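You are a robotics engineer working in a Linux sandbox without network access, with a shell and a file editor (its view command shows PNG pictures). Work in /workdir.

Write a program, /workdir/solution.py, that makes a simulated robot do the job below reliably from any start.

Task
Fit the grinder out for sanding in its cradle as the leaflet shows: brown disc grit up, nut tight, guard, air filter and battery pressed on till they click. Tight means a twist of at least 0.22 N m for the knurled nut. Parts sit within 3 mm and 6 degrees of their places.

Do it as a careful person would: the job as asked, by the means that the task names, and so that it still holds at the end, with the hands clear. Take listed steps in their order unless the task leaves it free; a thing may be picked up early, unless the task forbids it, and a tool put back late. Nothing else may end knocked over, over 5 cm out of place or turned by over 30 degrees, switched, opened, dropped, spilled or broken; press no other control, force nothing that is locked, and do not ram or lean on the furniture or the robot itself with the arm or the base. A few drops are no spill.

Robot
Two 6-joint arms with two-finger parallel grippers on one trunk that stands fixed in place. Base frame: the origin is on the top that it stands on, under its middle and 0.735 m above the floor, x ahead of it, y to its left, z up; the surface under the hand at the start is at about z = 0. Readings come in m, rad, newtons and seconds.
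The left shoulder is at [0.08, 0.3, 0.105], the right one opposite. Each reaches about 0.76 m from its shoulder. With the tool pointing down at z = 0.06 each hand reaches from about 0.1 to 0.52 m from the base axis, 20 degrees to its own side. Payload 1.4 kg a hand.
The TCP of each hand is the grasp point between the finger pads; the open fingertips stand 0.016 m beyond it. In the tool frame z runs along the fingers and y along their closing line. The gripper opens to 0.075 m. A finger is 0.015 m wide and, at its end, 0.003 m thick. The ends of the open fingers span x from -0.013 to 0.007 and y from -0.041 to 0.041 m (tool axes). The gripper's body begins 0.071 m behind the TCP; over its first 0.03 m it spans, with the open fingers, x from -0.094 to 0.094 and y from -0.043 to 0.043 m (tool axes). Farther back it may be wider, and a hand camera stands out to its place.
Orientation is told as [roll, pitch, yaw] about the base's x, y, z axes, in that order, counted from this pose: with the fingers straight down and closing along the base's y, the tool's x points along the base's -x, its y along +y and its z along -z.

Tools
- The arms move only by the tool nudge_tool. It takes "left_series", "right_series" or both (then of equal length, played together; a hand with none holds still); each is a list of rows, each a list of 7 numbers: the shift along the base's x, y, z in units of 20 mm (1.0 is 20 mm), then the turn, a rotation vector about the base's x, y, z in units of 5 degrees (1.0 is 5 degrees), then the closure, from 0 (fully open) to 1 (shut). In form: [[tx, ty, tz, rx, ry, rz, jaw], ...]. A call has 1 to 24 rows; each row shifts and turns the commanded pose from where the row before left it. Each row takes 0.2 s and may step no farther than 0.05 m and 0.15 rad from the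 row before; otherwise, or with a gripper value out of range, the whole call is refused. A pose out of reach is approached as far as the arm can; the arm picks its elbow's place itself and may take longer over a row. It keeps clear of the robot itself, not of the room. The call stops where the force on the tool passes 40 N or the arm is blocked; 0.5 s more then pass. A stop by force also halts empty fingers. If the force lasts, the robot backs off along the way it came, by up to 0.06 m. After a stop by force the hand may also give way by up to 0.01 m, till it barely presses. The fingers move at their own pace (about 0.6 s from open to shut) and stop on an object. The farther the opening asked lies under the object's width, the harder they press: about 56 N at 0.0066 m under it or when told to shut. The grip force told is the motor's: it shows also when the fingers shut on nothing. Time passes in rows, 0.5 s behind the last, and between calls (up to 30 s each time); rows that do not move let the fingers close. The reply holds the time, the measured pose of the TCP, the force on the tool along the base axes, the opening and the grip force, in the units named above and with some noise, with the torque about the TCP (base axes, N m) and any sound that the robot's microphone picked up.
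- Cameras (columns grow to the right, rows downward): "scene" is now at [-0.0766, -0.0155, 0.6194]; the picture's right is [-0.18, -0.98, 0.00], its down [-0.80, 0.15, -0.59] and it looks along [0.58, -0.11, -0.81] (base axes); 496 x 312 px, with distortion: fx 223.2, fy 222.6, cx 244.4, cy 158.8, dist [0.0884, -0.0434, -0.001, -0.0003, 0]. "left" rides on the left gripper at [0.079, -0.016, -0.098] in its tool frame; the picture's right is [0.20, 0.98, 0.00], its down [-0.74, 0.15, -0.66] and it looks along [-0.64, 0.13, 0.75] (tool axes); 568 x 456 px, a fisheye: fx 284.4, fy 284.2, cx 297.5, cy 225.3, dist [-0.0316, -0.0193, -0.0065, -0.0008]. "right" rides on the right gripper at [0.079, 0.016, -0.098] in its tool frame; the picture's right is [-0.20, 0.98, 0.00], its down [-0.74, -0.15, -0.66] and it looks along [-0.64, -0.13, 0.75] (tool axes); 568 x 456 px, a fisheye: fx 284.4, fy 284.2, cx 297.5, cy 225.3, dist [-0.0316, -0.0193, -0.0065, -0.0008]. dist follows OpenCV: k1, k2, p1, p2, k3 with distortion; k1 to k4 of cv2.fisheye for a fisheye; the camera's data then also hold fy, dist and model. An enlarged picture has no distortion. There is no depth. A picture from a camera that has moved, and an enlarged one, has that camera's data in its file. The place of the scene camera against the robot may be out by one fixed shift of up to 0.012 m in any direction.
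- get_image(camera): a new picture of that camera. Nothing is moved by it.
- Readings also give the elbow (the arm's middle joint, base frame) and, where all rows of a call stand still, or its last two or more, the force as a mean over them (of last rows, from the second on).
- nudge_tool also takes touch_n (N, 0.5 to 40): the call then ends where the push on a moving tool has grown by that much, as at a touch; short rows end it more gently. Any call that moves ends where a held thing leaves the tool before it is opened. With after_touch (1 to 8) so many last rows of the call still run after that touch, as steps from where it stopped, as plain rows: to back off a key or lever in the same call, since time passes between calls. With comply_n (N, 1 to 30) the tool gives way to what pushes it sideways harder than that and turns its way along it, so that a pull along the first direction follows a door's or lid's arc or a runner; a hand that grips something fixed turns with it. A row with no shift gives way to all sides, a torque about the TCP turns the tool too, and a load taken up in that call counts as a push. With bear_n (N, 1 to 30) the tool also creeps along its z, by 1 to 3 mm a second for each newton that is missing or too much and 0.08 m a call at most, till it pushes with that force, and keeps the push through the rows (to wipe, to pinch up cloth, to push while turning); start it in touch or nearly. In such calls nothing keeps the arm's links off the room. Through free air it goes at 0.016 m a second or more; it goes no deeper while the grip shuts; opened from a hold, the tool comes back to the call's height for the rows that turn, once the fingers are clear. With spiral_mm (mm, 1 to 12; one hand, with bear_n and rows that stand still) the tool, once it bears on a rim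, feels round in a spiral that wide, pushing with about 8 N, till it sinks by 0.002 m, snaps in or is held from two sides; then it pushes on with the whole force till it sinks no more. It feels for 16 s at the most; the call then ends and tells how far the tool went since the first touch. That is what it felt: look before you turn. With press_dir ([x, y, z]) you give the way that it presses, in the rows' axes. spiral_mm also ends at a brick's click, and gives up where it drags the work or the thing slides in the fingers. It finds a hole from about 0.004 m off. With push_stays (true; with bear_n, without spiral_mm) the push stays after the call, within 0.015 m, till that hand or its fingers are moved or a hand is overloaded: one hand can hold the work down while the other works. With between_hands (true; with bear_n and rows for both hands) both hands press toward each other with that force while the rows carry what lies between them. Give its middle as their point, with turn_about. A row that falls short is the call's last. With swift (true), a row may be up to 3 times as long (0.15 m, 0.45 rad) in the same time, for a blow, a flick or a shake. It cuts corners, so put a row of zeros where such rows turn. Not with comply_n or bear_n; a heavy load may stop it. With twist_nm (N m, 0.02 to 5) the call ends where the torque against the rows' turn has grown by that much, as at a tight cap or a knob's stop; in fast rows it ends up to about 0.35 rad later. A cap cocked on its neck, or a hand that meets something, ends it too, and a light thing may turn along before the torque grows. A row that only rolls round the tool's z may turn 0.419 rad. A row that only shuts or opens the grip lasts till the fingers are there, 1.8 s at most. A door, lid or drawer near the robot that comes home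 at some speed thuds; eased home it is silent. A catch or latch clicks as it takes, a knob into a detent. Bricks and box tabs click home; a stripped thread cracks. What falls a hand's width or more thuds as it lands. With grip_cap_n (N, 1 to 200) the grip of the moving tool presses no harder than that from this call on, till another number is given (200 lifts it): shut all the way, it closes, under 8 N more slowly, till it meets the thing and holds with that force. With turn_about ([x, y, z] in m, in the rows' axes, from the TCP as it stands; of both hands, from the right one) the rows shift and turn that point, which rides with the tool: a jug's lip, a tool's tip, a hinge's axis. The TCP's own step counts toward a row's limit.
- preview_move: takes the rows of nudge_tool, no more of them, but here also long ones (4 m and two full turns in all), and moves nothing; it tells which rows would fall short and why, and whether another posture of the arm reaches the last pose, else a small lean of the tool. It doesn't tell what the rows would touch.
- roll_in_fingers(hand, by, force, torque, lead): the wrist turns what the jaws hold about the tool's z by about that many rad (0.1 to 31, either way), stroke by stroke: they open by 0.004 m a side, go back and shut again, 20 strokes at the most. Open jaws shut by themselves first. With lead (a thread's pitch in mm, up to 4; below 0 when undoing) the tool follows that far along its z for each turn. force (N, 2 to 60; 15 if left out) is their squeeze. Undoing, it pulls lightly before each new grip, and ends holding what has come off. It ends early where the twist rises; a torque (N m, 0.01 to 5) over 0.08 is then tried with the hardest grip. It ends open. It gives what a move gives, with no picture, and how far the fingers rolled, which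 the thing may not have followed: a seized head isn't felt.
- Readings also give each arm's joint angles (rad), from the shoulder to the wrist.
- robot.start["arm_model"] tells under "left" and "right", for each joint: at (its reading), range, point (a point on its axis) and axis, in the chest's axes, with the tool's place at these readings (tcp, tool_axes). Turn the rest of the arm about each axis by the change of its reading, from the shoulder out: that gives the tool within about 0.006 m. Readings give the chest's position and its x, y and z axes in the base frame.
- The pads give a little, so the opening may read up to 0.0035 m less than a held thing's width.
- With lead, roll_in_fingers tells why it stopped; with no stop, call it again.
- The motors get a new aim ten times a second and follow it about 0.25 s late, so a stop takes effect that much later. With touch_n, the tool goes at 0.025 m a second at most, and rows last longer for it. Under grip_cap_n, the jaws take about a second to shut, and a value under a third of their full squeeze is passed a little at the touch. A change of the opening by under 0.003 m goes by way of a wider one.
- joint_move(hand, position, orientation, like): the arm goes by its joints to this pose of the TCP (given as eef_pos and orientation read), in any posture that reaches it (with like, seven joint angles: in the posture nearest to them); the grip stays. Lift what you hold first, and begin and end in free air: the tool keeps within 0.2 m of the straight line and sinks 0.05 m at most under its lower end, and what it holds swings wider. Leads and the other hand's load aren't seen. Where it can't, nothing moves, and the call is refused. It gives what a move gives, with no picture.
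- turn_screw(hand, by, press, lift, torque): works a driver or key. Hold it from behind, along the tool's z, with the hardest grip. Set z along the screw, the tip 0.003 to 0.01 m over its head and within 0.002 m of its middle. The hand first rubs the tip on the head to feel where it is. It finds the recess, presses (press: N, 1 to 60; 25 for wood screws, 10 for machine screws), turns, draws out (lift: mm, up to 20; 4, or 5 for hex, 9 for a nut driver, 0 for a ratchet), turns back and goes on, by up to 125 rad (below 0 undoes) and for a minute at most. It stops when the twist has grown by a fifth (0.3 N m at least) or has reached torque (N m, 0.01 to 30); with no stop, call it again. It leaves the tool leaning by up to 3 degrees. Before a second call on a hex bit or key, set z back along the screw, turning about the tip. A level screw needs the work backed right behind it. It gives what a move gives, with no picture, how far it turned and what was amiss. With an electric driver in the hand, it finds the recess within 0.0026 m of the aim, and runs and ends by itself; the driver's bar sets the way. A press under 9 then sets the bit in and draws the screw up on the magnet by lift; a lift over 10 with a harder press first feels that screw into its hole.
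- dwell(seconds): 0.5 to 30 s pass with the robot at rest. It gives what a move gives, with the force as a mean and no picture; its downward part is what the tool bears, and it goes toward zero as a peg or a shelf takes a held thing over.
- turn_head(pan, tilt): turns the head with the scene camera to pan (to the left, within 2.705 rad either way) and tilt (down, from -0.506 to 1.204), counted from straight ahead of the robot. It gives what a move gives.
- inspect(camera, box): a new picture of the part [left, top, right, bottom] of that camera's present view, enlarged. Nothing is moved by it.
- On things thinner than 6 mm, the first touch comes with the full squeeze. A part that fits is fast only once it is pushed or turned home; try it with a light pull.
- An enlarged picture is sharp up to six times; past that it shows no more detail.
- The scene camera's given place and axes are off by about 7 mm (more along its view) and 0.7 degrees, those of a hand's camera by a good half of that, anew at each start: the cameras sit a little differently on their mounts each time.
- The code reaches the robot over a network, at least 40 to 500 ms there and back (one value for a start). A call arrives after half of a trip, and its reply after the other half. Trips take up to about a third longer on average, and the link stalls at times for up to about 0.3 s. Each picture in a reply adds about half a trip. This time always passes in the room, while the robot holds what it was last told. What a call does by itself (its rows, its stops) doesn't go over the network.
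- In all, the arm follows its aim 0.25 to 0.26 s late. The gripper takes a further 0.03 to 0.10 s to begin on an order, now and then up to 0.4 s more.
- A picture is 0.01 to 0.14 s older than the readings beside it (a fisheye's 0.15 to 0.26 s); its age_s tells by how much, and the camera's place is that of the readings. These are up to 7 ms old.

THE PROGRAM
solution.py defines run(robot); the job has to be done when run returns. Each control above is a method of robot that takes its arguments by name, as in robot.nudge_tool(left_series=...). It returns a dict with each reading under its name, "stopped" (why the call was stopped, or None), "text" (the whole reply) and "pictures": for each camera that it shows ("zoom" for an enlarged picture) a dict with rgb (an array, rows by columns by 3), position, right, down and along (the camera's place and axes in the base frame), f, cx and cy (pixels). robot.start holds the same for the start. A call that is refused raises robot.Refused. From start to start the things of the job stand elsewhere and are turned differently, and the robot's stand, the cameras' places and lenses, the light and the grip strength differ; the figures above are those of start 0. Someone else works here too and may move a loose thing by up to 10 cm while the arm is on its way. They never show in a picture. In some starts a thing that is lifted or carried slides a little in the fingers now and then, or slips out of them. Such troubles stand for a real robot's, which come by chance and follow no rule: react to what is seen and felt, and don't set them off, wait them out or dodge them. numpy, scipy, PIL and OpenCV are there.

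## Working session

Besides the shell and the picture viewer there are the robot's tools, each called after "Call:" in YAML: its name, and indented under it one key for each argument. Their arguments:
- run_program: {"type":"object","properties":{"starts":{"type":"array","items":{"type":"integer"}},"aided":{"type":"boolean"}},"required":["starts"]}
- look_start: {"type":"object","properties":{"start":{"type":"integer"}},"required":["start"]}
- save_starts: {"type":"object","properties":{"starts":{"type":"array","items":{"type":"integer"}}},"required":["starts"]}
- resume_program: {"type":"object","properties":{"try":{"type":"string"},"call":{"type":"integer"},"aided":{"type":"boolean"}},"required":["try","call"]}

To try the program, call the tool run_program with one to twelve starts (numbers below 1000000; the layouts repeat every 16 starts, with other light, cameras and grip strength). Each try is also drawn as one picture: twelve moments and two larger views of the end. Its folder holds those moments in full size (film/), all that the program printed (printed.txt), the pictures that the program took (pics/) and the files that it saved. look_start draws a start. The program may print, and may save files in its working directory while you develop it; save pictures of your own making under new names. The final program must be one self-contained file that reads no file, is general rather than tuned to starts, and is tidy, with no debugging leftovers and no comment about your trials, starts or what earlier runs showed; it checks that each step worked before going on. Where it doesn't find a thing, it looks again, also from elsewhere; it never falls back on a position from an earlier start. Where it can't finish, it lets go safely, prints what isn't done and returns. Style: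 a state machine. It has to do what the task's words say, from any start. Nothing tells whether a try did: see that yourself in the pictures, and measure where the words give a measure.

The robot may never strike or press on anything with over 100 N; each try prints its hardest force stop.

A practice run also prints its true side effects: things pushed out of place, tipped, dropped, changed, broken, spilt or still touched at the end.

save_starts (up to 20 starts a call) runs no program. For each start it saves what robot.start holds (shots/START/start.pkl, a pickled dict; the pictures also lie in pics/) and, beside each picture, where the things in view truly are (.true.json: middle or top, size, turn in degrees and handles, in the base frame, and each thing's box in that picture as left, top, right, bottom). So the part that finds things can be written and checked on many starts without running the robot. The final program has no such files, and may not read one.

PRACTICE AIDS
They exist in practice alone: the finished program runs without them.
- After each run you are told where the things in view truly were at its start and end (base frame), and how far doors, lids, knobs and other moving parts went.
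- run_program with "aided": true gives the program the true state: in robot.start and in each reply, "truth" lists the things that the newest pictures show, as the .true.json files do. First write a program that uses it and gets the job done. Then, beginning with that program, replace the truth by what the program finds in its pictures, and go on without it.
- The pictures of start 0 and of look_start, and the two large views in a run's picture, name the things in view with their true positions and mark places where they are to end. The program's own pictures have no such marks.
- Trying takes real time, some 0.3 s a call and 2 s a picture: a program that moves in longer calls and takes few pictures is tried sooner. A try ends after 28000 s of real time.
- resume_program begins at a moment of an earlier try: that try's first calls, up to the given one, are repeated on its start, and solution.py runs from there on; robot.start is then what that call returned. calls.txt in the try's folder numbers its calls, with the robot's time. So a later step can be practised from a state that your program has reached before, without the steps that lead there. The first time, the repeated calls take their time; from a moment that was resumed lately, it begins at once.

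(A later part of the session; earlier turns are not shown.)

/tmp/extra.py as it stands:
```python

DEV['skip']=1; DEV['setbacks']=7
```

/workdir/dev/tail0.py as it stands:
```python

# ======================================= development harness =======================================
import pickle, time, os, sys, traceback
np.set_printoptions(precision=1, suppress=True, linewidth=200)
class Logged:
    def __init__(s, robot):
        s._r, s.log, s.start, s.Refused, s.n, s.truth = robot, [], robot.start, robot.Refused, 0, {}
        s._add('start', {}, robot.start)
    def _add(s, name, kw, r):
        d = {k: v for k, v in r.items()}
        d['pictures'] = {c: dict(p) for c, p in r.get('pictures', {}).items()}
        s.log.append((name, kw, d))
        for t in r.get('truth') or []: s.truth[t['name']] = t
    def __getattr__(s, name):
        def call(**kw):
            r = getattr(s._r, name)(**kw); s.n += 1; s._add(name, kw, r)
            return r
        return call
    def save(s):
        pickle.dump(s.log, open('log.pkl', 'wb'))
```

View /tmp/a.png

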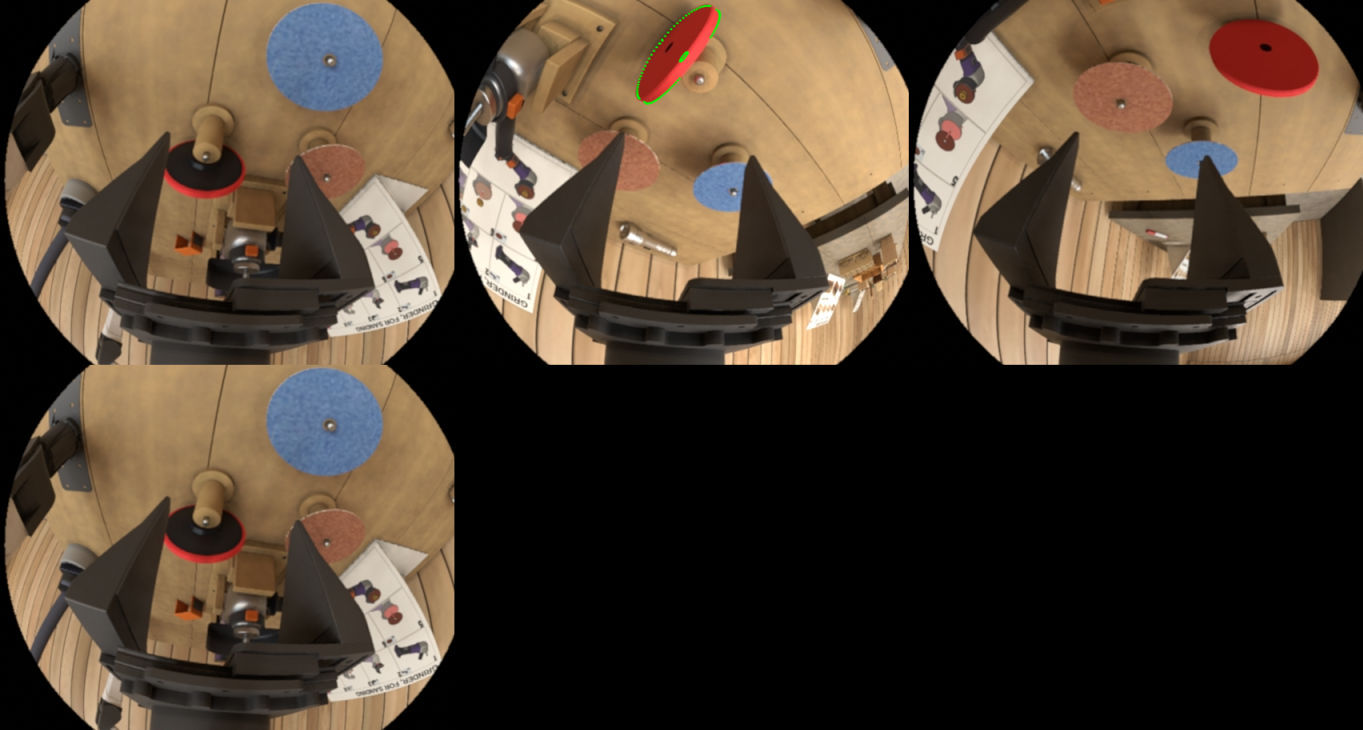

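```bash
cd /workdir && ls && wc -l src/*.py && cat go.py && cat build.sh
```

```text
__pycache__
b.sh
build.sh
dev
ed.py
f.sh
go.py
mont.py
p.sh
pics
q.sh
runs
s.sh
shots
solution.py
src
start0
    99 src/00_geometry.py
    79 src/10_kinematics.py
   375 src/20_shapes.py
   190 src/30_vision.py
   221 src/40_world.py
   173 src/50_planner.py
   161 src/60_arms.py
   346 src/70_eyes.py
   362 src/80_parts.py
   610 src/90_job.py
  2616 total
#!/usr/bin/env python3
"""go.py [-r run call] [-c 'python code appended'] [-f file]: builds the development solution.py"""
import sys,glob,base64,subprocess
a=sys.argv[1:]; extra=''
while a:
    if a[0]=='-r':
        d=glob.glob(f'/workdir/runs/{a[1]}*')[0]; f=f'{d}/cp/{int(a[2]):03d}.gz'; extra+=f"\nDEV['resume']={base64.b64encode(open(f,'rb').read())!r}\n"; print(d); a=a[3:]
    elif a[0]=='-c': extra+='\n'+a[1]+'\n'; a=a[2:]
    elif a[0]=='-f': extra+='\n'+open(a[1]).read(); a=a[2:]
open('/tmp/extra.py','w').write(extra); subprocess.run('/workdir/build.sh dev/tail0.py dev/tail.py /tmp/extra.py',shell=True)
#!/bin/sh
# usage: build.sh [extra dev files appended]
cd /workdir; cat src/*.py "$@" > solution.py; python3 -m py_compile solution.py
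```

```bash
cd /workdir && cat src/90_job.py | head -420
```

```text
# ---------------------------------------------------------------------------------------------------------------------
# The job
# ---------------------------------------------------------------------------------------------------------------------

# How far a thing may have been shifted since it was last seen, from the least on.
AT_REST = (spread((0.1, 0.1, 0.01), (0.01, 0.01, 0.1)), spread((6, 6, 0.1), (0.1, 0.1, 6)))
IN_CRADLE = (spread(0.05, 0.03), spread((3, 1, 0.7), (1.5, 0.3, 0.5)))
IN_FINGERS = (spread((0.1, 0.03, 0.1), (0.05, 0.2, 0.05)), spread((4, 0.5, 4), (2, 8, 2)))
ON_SEAT = (spread((0.5, 0.5, 2), 1.5), spread((2, 2, 7), 5))

MOST_SETBACKS, MOST_SHIFTS, MOST_LOOKS = 12, 9, 8
DRAG_PUSH, MOST_PUSH, PULL = 3, 20, 0.015
LIGHT_GRIP, FULL_GRIP = 10, 200
NUT_PITCH, MOST_NUT_TURNS = 0.0014, 9
JOINTS_TWIST, SEATED_TWIST, TIGHT_TWIST = 0.2, 0.25, 0.45


class Job:
    """A state machine: each state is a method that returns the next one."""

    def __init__(self, robot):
        self.world = World()
        self.arms, self.eyes = Arms(robot, self.world), Eyes(robot, self.world)
        self.planner, self.chooser = Planner(self.world), Chooser(self.world)
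        self.to_do, self.unsure = list(PARTS), ["right", "left"]
        self.side, self.takes, self.tried, self.spin = "left", {}, [], np.eye(4)
        self.handled = False
        self.shifts = self.setbacks = self.attempts = 0
        self.stroke, self.turns, self.caught, self.free_twists = None, 0, False, [JOINTS_TWIST]

    def run(self):
        state = self.survey
        while state:
            try:
                state = state()
            except Setback as setback:
                state = self.recover(setback)

    def recover(self, setback):
        print(f"Setback: {setback}.")
        self.setbacks += 1
        return self.take_stock if self.setbacks <= MOST_SETBACKS else self.give_up

    @property
    def name(self):
        return self.to_do[0]

    @property
    def part(self):
        return PARTS[self.name]

    @property
    def take(self):
        return self.takes[self.side]

    @property
    def holder(self):
        """What the part moves with: a hand, the grinder, or nothing."""
        return self.world.parent[self.name] if self.name in self.world.shapes else None

    # Getting about and looking

    def try_travel(self, side, goal, opening=None):
        """Takes an arm to these joint angles, once the other is out of its way; tells whether there was a clear way."""
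        if side != self.side and self.holder != self.side:
            self.park()
        self.side = side
        self.arms.renew_aim(side)
        gap = self.world.gap[side] if opening is None else opening
        path = self.planner.route(side, goal, gap)
        if path is None:
            return False
        legs = self.planner.legs(side, path, gap)
        for leg, pace, jaws in zip(legs, (STEADY, BRISK, STEADY), (None, opening, opening)):
            if len(leg) and self.arms.follow(side, leg, pace, jaws):
                raise Setback("the arm was stopped on its way")
        return True

    def travel(self, side, goal, opening=None):
        if not self.try_travel(side, goal, opening):
            raise Setback("no clear way was found")

    def park(self):
        if np.abs(self.world.true_joints(self.side) - PARK).max() > 0.15:
            self.travel(self.side, PARK)

    def draw_back(self, wider=(0,)):
        """Opens the hand and draws it back, by the opening and the way that leave the most room."""
        world, side = self.world, self.side
        here, obstacles = world.pose(side), self.planner.obstacles()
        ways = [np.array([near_as_can(side, shift(*unit(share * EZ - here[:3, 2]) * k) @ here) for k in (0.008, 0.016, 0.027, 0.04)])
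                for share in ((0, 0.5, 2, 100) if abs(here[2, 1]) < 0.5 else (0,))]
        way, opening = max(product(ways, np.minimum(world.gap[side] + np.array(wider), FULL_GAP)), key=lambda pair: (
            self.planner.clearance(side, *pair, obstacles, close=True).clip(max=AMPLE_CLEARANCE).mean()))
        if any(wider):
            self.arms.jaws(side, opening)
        self.arms.follow(side, way, SLOW, free=False)

    def let_go(self):
        self.draw_back((0.005, 0.009, 0.014))

    def look_from_near(self, points, sides=SIDES):
        """Brings a hand's camera to a new place that shows the most of these points; tells whether there is one."""
        return any(self.try_travel(side, joints, FULL_GAP) for side, joints in self.eyes.viewpoints(self.planner, points, sides)[:6])

    def look_about(self, picture):
        """Learns from all the standing things that a picture shows; tells whether they fit it."""
        names = [name for name in ("grinder", "cradle", *list(KINDS)[1:])
                 if name in self.world.shapes and not self.world.parent[name]
                 and self.eyes.share_in_view(picture.camera, self.eyes.points_of(name), (name,)) > 0.25]
        return bool(names) and self.world.observe_all(picture, names)

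    def calibrate(self, side):
        """A hand's look at the grinder tells the errors of that arm's joints."""
        points = self.eyes.points_of("grinder")
        return any(self.look_from_near(points[points[:, 2] > 0.09], [side]) and self.look_about(self.eyes.whole(side)) for _ in range(3))

    def hunt(self, names):
        """Looks at the unseen parts of the table, by the scene camera and then by hand, till these things are found."""
        def missing():
            return [name for name in names if name not in self.world.shapes]

        self.park()
        picture = self.eyes.scene_survey(self.eyes.unseen)
        if picture:
            self.eyes.search(picture, missing())
        if "grinder" in self.world.shapes:
            self.unsure = [side for side in self.unsure if not self.calibrate(side)]
        for _ in range(5):
            if missing() and self.look_from_near(TABLE[self.eyes.unseen] + 0.005 * EZ):
                picture = self.eyes.whole(self.side)
                self.look_about(picture)
                self.eyes.search(picture, missing())
        return not missing()

    def seek_fallen(self):
        """Looks for the part in whatever way it may lie, till a guess from one picture is borne out by another."""
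        eyes, name, guesses, aimed_at = self.eyes, self.name, [], np.full(3, np.inf)
        self.park()
        picture = eyes.scene_survey(WORK_AREA)
        for _ in range(MOST_LOOKS):
            colours = picture and eyes.colours_of(picture)
            if colours:
                if eyes.confirm(picture, colours, name, guesses):
                    return True
                guesses = eyes.guesses(picture, colours, name) + [guess for guess in guesses if norm(guess.middle - aimed_at) > 0.08]
                eyes.mark_seen(picture)
            while guesses and not self.look_from_near(guesses[0].points):
                guesses = [guess for guess in guesses if norm(guess.middle - guesses[0].middle) > 0.03]
            if not guesses and not self.look_from_near(TABLE[eyes.unseen] + 0.005 * EZ):
                break
            aimed_at = guesses[0].middle if guesses else aimed_at
            picture = eyes.whole(self.side)
            self.look_about(picture)
        return False

    def share_shown(self, take):
        """How much of the part the hand's camera will show on the way in."""
        joints = near_as_can(take.side, take.tool(self.world.pose(self.name), 0.028))
        return self.eyes.as_if(take.side, joints).share_in_view(take.side, self.eyes.points_of(self.name), (self.name, take.side))

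    def look_at_rest(self, picture, needed):
        if self.holder in SIDES:
            if not self.is_seen_in_hand(picture):
                raise Setback(f"the {self.part.title} is not in the other hand")
            return
        upright = adjoint(pose(0 * EZ, self.world.pose(self.name)[:3, :3].T))
        fit = self.world.track(picture, self.name, [upright @ upset @ upright.T for upset in AT_REST], needed)
        if fit.count and fit.quality < needed:
            self.eyes.lose(self.name)
            raise Setback(f"the {self.part.title} is no longer where it was")
        if self.chooser.take_ease(self.name, self.world.pose(self.name), [self.take]) < 0.6 * self.take.ease - 0.02:
            raise Setback(f"the {self.part.title} has less room than it seemed")

    # The part in the hand

    def is_gripped(self):
        width = self.take.grip.width
        return self.world.gap[self.side] > max(width - 0.006, 0.6 * width - 0.001)

    def is_seen_in_hand(self, picture, upsets=IN_FINGERS):
        """Where the part is hidden, the fingers' opening has to vouch for it."""
        rates = adjoint(inverse(self.world.value[self.name]))
        fit = self.world.track(picture, self.name, [rates @ upset @ rates.T for upset in upsets])
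        return fit.quality >= FAIR_FIT or (not fit.count and not KINDS[self.name].level)

    def tell_faces_apart(self, picture):
        """The nut looks much the same either way up, unless it is seen from very near."""
        holds, qualities = [self.world.value["nut"] @ flip for flip in (np.eye(4), overturn(7))], []
        for hold in holds:
            twin = self.world.copy()
            twin.value["nut"] = hold
            qualities.append(twin.track(picture, "nut", [spread(2, 5)]).quality)
        if qualities[1] > qualities[0] + 0.1:
            self.world.put("nut", holds[1], spread(2, 5), self.side)
            self.takes[self.side] = replace(self.take, direct=True)

    def is_held(self):
        if not self.is_gripped():
            return False
        picture = self.eyes.close_up(self.side, self.eyes.points_of(self.name))
        if self.name == "nut":
            self.tell_faces_apart(picture)
        return self.is_seen_in_hand(picture)

    def check_hold(self):
        if not self.is_held():
            raise Setback(f"the {self.part.title} is not in the hand")

    def points_at_seat(self):
        around = np.array(lattice((-0.03, 0.03), (-0.03, 0.03), (0.09, 0.13)))
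        return np.vstack([self.eyes.points_of(self.name), carry(self.world.pose("grinder") @ self.part.at(0), around)])

    def look_at_grinder(self, camera):
        """Returns a picture of the seat. If the grinder does not fit a hand's picture, that arm's errors are sought anew."""
        picture = self.eyes.close_up(camera, self.points_at_seat())
        fit = self.world.track(picture, "grinder", IN_CRADLE)
        if camera in SIDES and fit.count > 100 and fit.quality < FAIR_FIT:
            self.world.loosen(camera + " offset", np.diag(JOINT_OFFSET ** 2) / 4)
            if not self.look_about(self.eyes.whole(camera)):
                raise Setback("the grinder is not where it seemed")
        return picture

    def look_at_seat(self, *cameras):
        """Measures the held part against the grinder. A hand sees its disc edge-on, so the scene camera has the say."""
        seen, flat = False, KINDS[self.name].level
        for camera in ((self.side, "scene") if flat else cameras) if self.is_gripped() else ():
            picture = self.look_at_grinder(camera)
            seen |= self.is_seen_in_hand(picture, IN_FINGERS[:1] if flat and camera in SIDES else IN_FINGERS)
        if not seen:
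            raise Setback(f"the {self.part.title} is not in the hand")

    def tool_over_seat(self, height):
        place = self.world.pose("grinder") @ self.part.at(height) @ self.spin @ turn(1, self.part.lean)
        return place @ inverse(self.world.value[self.name])

    def on_grinder(self):
        return self.world.relative(self.name, "grinder")[0]

    def off_seat(self):
        """The part's place against its seat, in the grinder's axes."""
        return self.on_grinder()[:3, 3] - self.part.seat

    def height(self):
        return self.on_grinder()[2, 3]

    def lower(self, height, enough):
        """Lowers the part to a height, and circles there till it has got under enough; tells whether it has."""
        for radius in (0, 0.002, 0.0035):
            goal = self.tool_over_seat(height)
            circling = [shift(*radius * way) @ goal for way in (*circle(12), 0 * EZ) if radius]
            way = [*self.arms.straight(self.side, self.world.pose(self.side), goal), *(joint_angles(self.side, T) for T in circling)]
            self.arms.follow(self.side, way, SLOW, free=False)
            self.look_at_seat(self.side, "scene")
            if self.height() < enough and norm(self.off_seat()[:2]) < self.part.play:
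                return True
        return False

    def is_on_seat(self, camera, height):
        """Looks whether the part that was let go lies level at this height of its seat."""
        world, name = self.world, self.name
        world.put(name, self.part.at(height) @ self.spin, spread(0.3, 0.5), "grinder")
        if world.track(self.look_at_grinder(camera), name, ON_SEAT).quality < FAIR_FIT:
            return None
        off = inverse(self.part.at(height) @ self.spin) @ self.on_grinder()
        return norm(off[:3, 3]) < 0.003 and lean_of(off) < 6 * DEG

    def check_seat(self, height):
        self.park()
        sits = self.is_on_seat("scene", height)
        if not sits and self.look_from_near(self.eyes.points_of(self.name)):
            sits = self.is_on_seat(self.side, height)
        if sits is None:
            self.eyes.lose(self.name)
        if not sits:
            raise Setback(f"the {self.part.title} does not sit in its place")

    # The nut on the spindle

    def tools_at_nut(self, above=0.0):
        return self.world.pose("grinder") @ shift(z=NUT_GRIP_HEIGHT + above) @ self.stroke

    def is_threaded(self):
        """Looks whether the nut stands straight on the spindle, and as high as its turns should have left it."""
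        height = max(self.part.release - NUT_PITCH * self.turns, self.part.seat[2])
        if self.is_on_seat(self.side, height) is None:
            self.eyes.lose("nut")
            raise Setback("the nut is not on the spindle")
        straight = lean_of(self.on_grinder()) < 2.5 * DEG and norm(self.off_seat()[:2]) < 0.0012
        return self.caught or (straight and self.height() > height - 0.004)

    def pinch_nut(self):
        self.arms.jaws(self.side, 0.0)
        if not self.is_gripped():
            raise Setback("the nut is not between the fingers")

    def turn_hand(self, tools, pace=SWINGING, **options):
        return self.arms.follow(self.side, joint_angles(self.side, tools), pace, **options)

    def twist(self):
        """The reading of the twist about the spindle; it includes the joints' friction."""
        lever = self.world.pose(self.side)[:3, 3] - self.world.pose("nut")[:3, 3]
        return self.arms.reply[self.side + "_wrist_torque"][2] + np.cross(lever, self.arms.reply[self.side + "_force"])[2]

    def swing_back(self, step=-1):
        self.arms.jaws(self.side, self.take.grip.opening)
        if self.turn_hand(self.tools_at_nut()[step::-1]):
            raise Setback("the hand was stopped at the nut")

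    # The states

    def survey(self):
        for side in SIDES:
            self.eyes.mount_hand_camera(side, self.arms.reply)
        for side in SIDES:
            self.arms.follow(side, [np.r_[self.world.joints[side][0], PARK[1:]], PARK])
        self.eyes.mount_scene_camera()
        self.hunt(KINDS)
        return self.find

    def find(self):
        """A part that has not been handled most likely stands upright; else it may lie anyhow, or even on its seat."""
        for name in ("grinder", self.name):
            if name not in self.world.shapes and not (self.handled and name == self.name):
                self.hunt([name])
            if name not in self.world.shapes and not (name == self.name and self.seek_fallen()):
                self.eyes.unseen = WORK_AREA.copy()
                raise Setback(f"the {name} was not found")
        off, top = self.off_seat(), self.part.release - self.part.seat[2] if self.name == "nut" else 0
        if norm(off[:2]) > 0.003 or off[2] > top + 0.003 or lean_of(self.on_grinder()) > 8 * DEG or (self.part.clicks and not self.arms.clicks):
            return self.approach
        self.world.attach(self.name, "grinder")
        return self.reach_nut if self.name == "nut" else self.verify

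    def approach(self):
        world, name = self.world, self.name
        takes = self.chooser.best_takes(name, self.shifts < 2 and not KINDS[name].level, self.tried)
        takes = [take for take in takes if take.direct or self.shifts < MOST_SHIFTS][:16]
        for take in sorted(takes, key=lambda take: -take.score - 0.6 * min(self.share_shown(take), 0.4)):
            lookout = near_as_can(take.side, shift(z=0.02) @ take.tool(world.pose(name), HOVER))
            if self.try_travel(take.side, lookout, take.grip.opening):
                self.takes[take.side] = take
                break
        else:
            self.eyes.lose(name)
            raise Setback(f"the {self.part.title} cannot be gripped where it lies")
        picture = self.eyes.whole(self.side)
        self.look_about(picture)
        self.look_at_rest(picture, GOOD_FIT)
        return self.close_in

    def close_in(self):
        world, name, side, take = self.world, self.name, self.side, self.take
        self.tried.append(take)
        past = 0 if take.grip.on_rim or self.holder in SIDES else -0.003
        self.arms.follow(side, joint_angles(side, np.array([take.tool(world.pose(name), back) for back in (0.05, 0.028)])), STEADY)
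        self.look_at_rest(self.eyes.close_up(side, self.eyes.points_of(name)), FAIR_FIT)
        way = np.array([take.tool(world.pose(name), back) for back in (0.026, 0.018, 0.009, past)])
        self.arms.home_in(side, way[0], way[1, :3, 3] - way[0, :3, 3])
        if self.arms.follow(side, joint_angles(side, way[1:]), SLOW, free=False):
            raise Setback("the hand was stopped on its way in")
        return self.grasp if take.slide is None else self.drag

    def drag(self):
        world, name, take = self.world, self.name, self.take
        self.shifts, self.tried = self.shifts + 1, []
        way = joint_angles(self.side, np.array(take.way_on(world.pose(name))))
        self.arms.follow(self.side, way, SLOW, free=False, push=DRAG_PUSH)
        world.value[name] = shift(*take.slide[-1, :3]) @ world.value[name]
        world.loosen(name, spread((4, 4, 0), 0))
        self.arms.glide(self.side, shift(z=0.01) @ world.pose(self.side), SLOW, free=False)
        self.draw_back()
        return self.approach

    def grasp(self):
        world, arms, name, side, held = self.world, self.arms, self.name, self.side, self.take.grip.held
        giver, self.handled = self.holder in SIDES and self.holder, True
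        if self.take.grip.on_rim and not giver:
            arms.jaws(side, 0.0, grip_cap_n=LIGHT_GRIP)
            arms.glide(side, shift(z=0.03) @ world.pose(side), SLOW, free=False)
        arms.jaws(side, 0.0, grip_cap_n=FULL_GRIP)
        if not self.is_gripped():
            if not giver:
                self.eyes.lose(name)
            raise Setback(f"the fingers missed the {self.part.title}")
        world.put(name, inverse(held), adjoint(held) @ spread((3, 0.7, 3), (1.5, 4, 1.5)) @ adjoint(held).T, side)
        self.attempts = arms.clicks = 0
        return self.withdraw if giver else self.lift

    def hand_over(self):
        """The other hand takes the part over in the air, by a grip that suits it better."""
        self.shifts += 1
        for joints, take in self.chooser.meetings(self.name, self.side) if self.shifts < MOST_SHIFTS else ():
            if self.try_travel(other(take.side), joints):
                self.check_hold()
                if self.try_travel(take.side, near_as_can(take.side, take.tool(self.world.pose(self.name), HOVER)), take.grip.opening):
                    self.takes[take.side] = take
                    self.look_at_rest(self.eyes.whole(take.side), FAIR_FIT)
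                    return self.close_in
        self.side = self.holder
        return self.put_down

    def withdraw(self):
        """The hand that gave the part lets go of it."""
        self.side = other(self.holder)
        self.let_go()
        self.park()
        self.side = self.holder
        self.check_hold()
        return self.carry if self.take.direct else self.set_aside

    def put_down(self):
        """Lays the part on a free spot of the table in whatever way it is held."""
        world, name, side = self.world, self.name, self.side
        points = np.vstack([self.planner.load(side), hand_balls(side, round(world.gap[side] / MM))[:, :3]])
        for spot, tilt in product(self.chooser.free_spots(name), (20, 40)):
            tool = pointing(np.arctan2(*(spot - base_of(side)[:2])[::-1]), tilt * DEG)
            tool = shift(*spot - (tool @ world.value[name])[:2, 3], -carry(tool, points)[:, 2].min()) @ tool
            if self.try_travel(side, joint_angles(side, shift(z=0.04) @ tool)):
                self.arms.glide(side, tool, SLOW, free=False)
```

```bash
cd /workdir && sed -n 421,620p src/90_job.py
```

```text
                self.eyes.lose(name)
                self.let_go()
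                return self.find if self.setbacks <= MOST_SETBACKS else self.give_up
        raise Setback(f"there is no room to put the {self.part.title} down")

    def lift(self):
        world, side = self.world, self.side
        here = world.pose(side)
        ways = [np.array([near_as_can(side, shift(*way * k) @ here) for k in (0.02, 0.035, HOVER)]) for way in (EZ, -here[:3, 2])]
        obstacles, load = self.planner.obstacles(), self.planner.load(side)
        way = max(ways, key=lambda Q: min(0.01, self.planner.clearance(side, Q, world.gap[side], obstacles, load).min()))
        self.arms.follow(side, way, STEADY)
        self.check_hold()
        return self.carry if self.take.direct else self.set_aside

    def set_aside(self):
        world, name, side = self.world, self.name, self.side
        self.shifts, self.tried = self.shifts + 1, []
        place = None if KINDS[name].level else self.chooser.resting_place(name, side, inverse(world.value[name]), world.gap[side])
        if place is None:
            return self.hand_over if self.setbacks <= MOST_SETBACKS else self.put_down
        self.travel(side, joint_angles(side, shift(z=0.03) @ place @ inverse(world.value[name])))
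        self.check_hold()
        self.arms.glide(side, shift(z=-0.003) @ place @ inverse(world.value[name]), SLOW, free=False)
        world.attach(name, None)
        self.let_go()
        world.loosen(name, spread(2, 2))
        world.rest(name, place)
        self.arms.follow(side, [near_as_can(side, shift(z=0.02) @ world.pose(side))], STEADY)
        return self.approach if self.setbacks <= MOST_SETBACKS else self.give_up

    def carry(self):
        world, name, side, part = self.world, self.name, self.side, self.part
        self.attempts += 1
        eases = self.chooser.seat_ease(name, side, inverse(world.value[name]), world.gap[side])
        if eases.max() <= 0 or self.attempts > 3:
            return self.set_aside
        self.spin = spins_of(name)[np.argmax(eases + 0.1 * (np.roll(eases, 1) + np.roll(eases, -1)))]
        self.travel(side, near_as_can(side, self.tool_over_seat(part.clear + 0.025)))
        self.look_at_seat("scene", side)
        return self.align

    def align(self):
        side, height = self.side, self.part.entry + 0.005
        self.arms.glide(side, self.tool_over_seat(height + 0.009), SLOW)
        self.look_at_seat(side, "scene")
        for _ in range(4):
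            self.arms.settle(side, self.tool_over_seat(height))
            if norm(self.off_seat()[:2]) < 0.8 * MM:
                break
        self.look_at_seat(side)
        return self.insert

    def insert(self):
        part = self.part
        inside = part.entry - part.lead_in
        if not self.lower(max(inside - 0.0067, part.release - 0.002), max(inside, part.release + 0.002)):
            if self.height() > inside + 0.0028 or norm(self.off_seat()[:2]) > 0.0015:
                raise Setback(f"the {part.title} does not go on")
        if self.height() > part.release + 0.003 and not self.lower(part.release, part.release + 0.006):
            raise Setback(f"the {part.title} jams")
        return self.press if part.clicks and not self.arms.clicks else self.release

    def press(self):
        """Pushes ever harder till the part clicks. If none is heard, a light pull tells whether it is fast."""
        arms, side = self.arms, self.side
        aim, force = arms.aim[side], 0
        point = (self.world.pose(side)[:3, 3] + 2 * self.world.pose(self.name)[:3, 3]) / 3
        while not arms.clicks and force < MOST_PUSH:
            arms.bear(side, aim, point, force + np.array([1, 2, 3, 3]))
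            force += 3
        arms.bear(side, aim, point, np.linspace(force, 0, 5))
        if not arms.clicks:
            seated = self.world.pose(side)
            arms.glide(side, shift(z=PULL) @ seated, SLOW, free=False)
            self.look_at_seat(side, "scene")
            if self.off_seat()[2] > PULL / 3:
                raise Setback(f"the {self.part.title} did not click")
            arms.glide(side, seated, SLOW, free=False)
        return self.release

    def release(self):
        self.world.attach(self.name, "grinder")
        self.let_go()
        return self.reach_nut if self.name == "nut" else self.verify

    def reach_nut(self):
        side, grip, angles = self.chooser.stroke()
        self.takes[side], self.stroke = Take(side, grip, np.eye(4), -EZ, 1, True), turn(2, angles) @ grip.tool
        self.travel(side, near_as_can(side, self.tools_at_nut(0.03)[0]), grip.opening)
        for above in (0.03, 0.012):
            self.arms.follow(side, [near_as_can(side, self.tools_at_nut(above)[0])], SLOW)
            threaded = self.is_threaded()
        self.arms.home_in(side, self.tools_at_nut()[0])
        return self.try_nut if not threaded else self.tighten if self.height() < self.part.seat[2] + 0.003 else self.screw

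    def try_nut(self):
        """A light pull tells whether the nut has caught the thread. If it comes off, it is set on anew."""
        world, side = self.world, self.side
        self.pinch_nut()
        here, height = world.pose(side), self.height()
        world.attach("nut", side)
        world.loosen("nut", spread(1.5, 3))
        self.arms.glide(side, shift(z=SPINDLE_TOP + 0.008 - height) @ here, SLOW, free=False)
        self.look_at_seat(side, "scene")
        if self.height() > height + 0.005:
            self.turns = 0
            raise Setback("the nut has not caught the thread")
        self.arms.glide(side, here, SLOW, free=False)
        self.caught = True
        return self.release

    def screw(self):
        """One stroke; once the joints' friction is taken up, a growing twist cuts it short."""
        self.pinch_nut()
        self.turn_hand(self.tools_at_nut()[:2], free=False)
        if self.turn_hand(self.tools_at_nut()[2:], free=False, twist_nm=SEATED_TWIST):
            self.let_go()
            return self.reach_nut
        self.free_twists.append(self.twist())
        self.swing_back()
        turned = (len(self.stroke) - 1) * STROKE_STEP / 360
        self.turns += turned
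        self.world.value["nut"] = self.part.at(max(self.height() - NUT_PITCH * turned, self.part.seat[2]))
        if self.turns > MOST_NUT_TURNS:
            self.turns, self.caught = 0, False
            raise Setback("the nut does not run down")
        return self.screw if self.turns > 1 or self.is_threaded() else self.try_nut

    def tighten(self):
        """Step by step, till the twist has grown well past what is asked."""
        self.pinch_nut()
        for step, tool in enumerate(self.tools_at_nut()[1:]):
            if self.turn_hand(tool[None], SLOW, free=False):
                raise Setback("the fingers slipped off the nut")
            twist = self.twist() - np.median(self.free_twists)
            if twist > TIGHT_TWIST:
                self.let_go()
                return self.verify
            if step > 3 and twist < TIGHT_TWIST / 3:
                break
        self.swing_back(step)
        return self.screw

    def verify(self):
        self.check_seat(self.part.seat[2])
        shapes, seat = self.world.shapes, self.part.at(self.part.seat[2]) @ turn(2, yaw_of(self.on_grinder()))
        shapes["grinder"] = shapes["grinder"].with_part(shapes.pop(self.name), seat)
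        self.to_do.pop(0)
        self.shifts, self.setbacks, self.tried, self.handled = 0, 0, [], False
        return self.find if self.to_do else self.finish

    def take_stock(self):
        """After a setback: finds out whether the hand still has the part, and gets it clear."""
        if self.holder == other(self.side):
            self.let_go()
            self.park()
            self.side = self.holder
        world, side = self.world, self.side
        if self.holder == side and self.part.clicks and self.arms.clicks and norm(self.off_seat()) < 0.01:
            return self.release
        held = self.holder == side and self.is_held()
        if held or (self.holder == side and world.gap[side] > 0.003 and self.is_gripped()):
            rise = self.part.clear + 0.02 - self.height() if norm(self.off_seat()[:2]) < 0.02 else 0.02
            self.arms.follow(side, [near_as_can(side, shift(z=z) @ world.pose(side)) for z in np.linspace(0, max(rise, 0.01), 6)[1:]], STEADY)
            return self.put_down if not held else self.carry if self.take.direct else self.set_aside
        if self.holder == side:
            self.eyes.lose(self.name)
        if self.planner.clearance(side, world.true_joints(side)[None], world.gap[side], self.planner.obstacles()) < ROUTE_CLEARANCE:
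            self.let_go()
        return self.reach_nut if self.name == "nut" and self.holder == "grinder" else self.find

    def finish(self):
        self.park()
        print("The grinder is fitted out for sanding.")

    def give_up(self):
        """Puts down what the hand holds, draws the arm back and tells what is left."""
        if self.holder in SIDES and self.setbacks == MOST_SETBACKS + 1 and self.is_gripped():
            self.setbacks += 1
            return self.set_aside
        with suppress(Setback):
            if self.holder not in SIDES:
                self.let_go()
            self.park()
        print("Not done: " + ", ".join(PARTS[name].title for name in self.to_do) + ".")


def run(robot):
    Job(robot).run()
```

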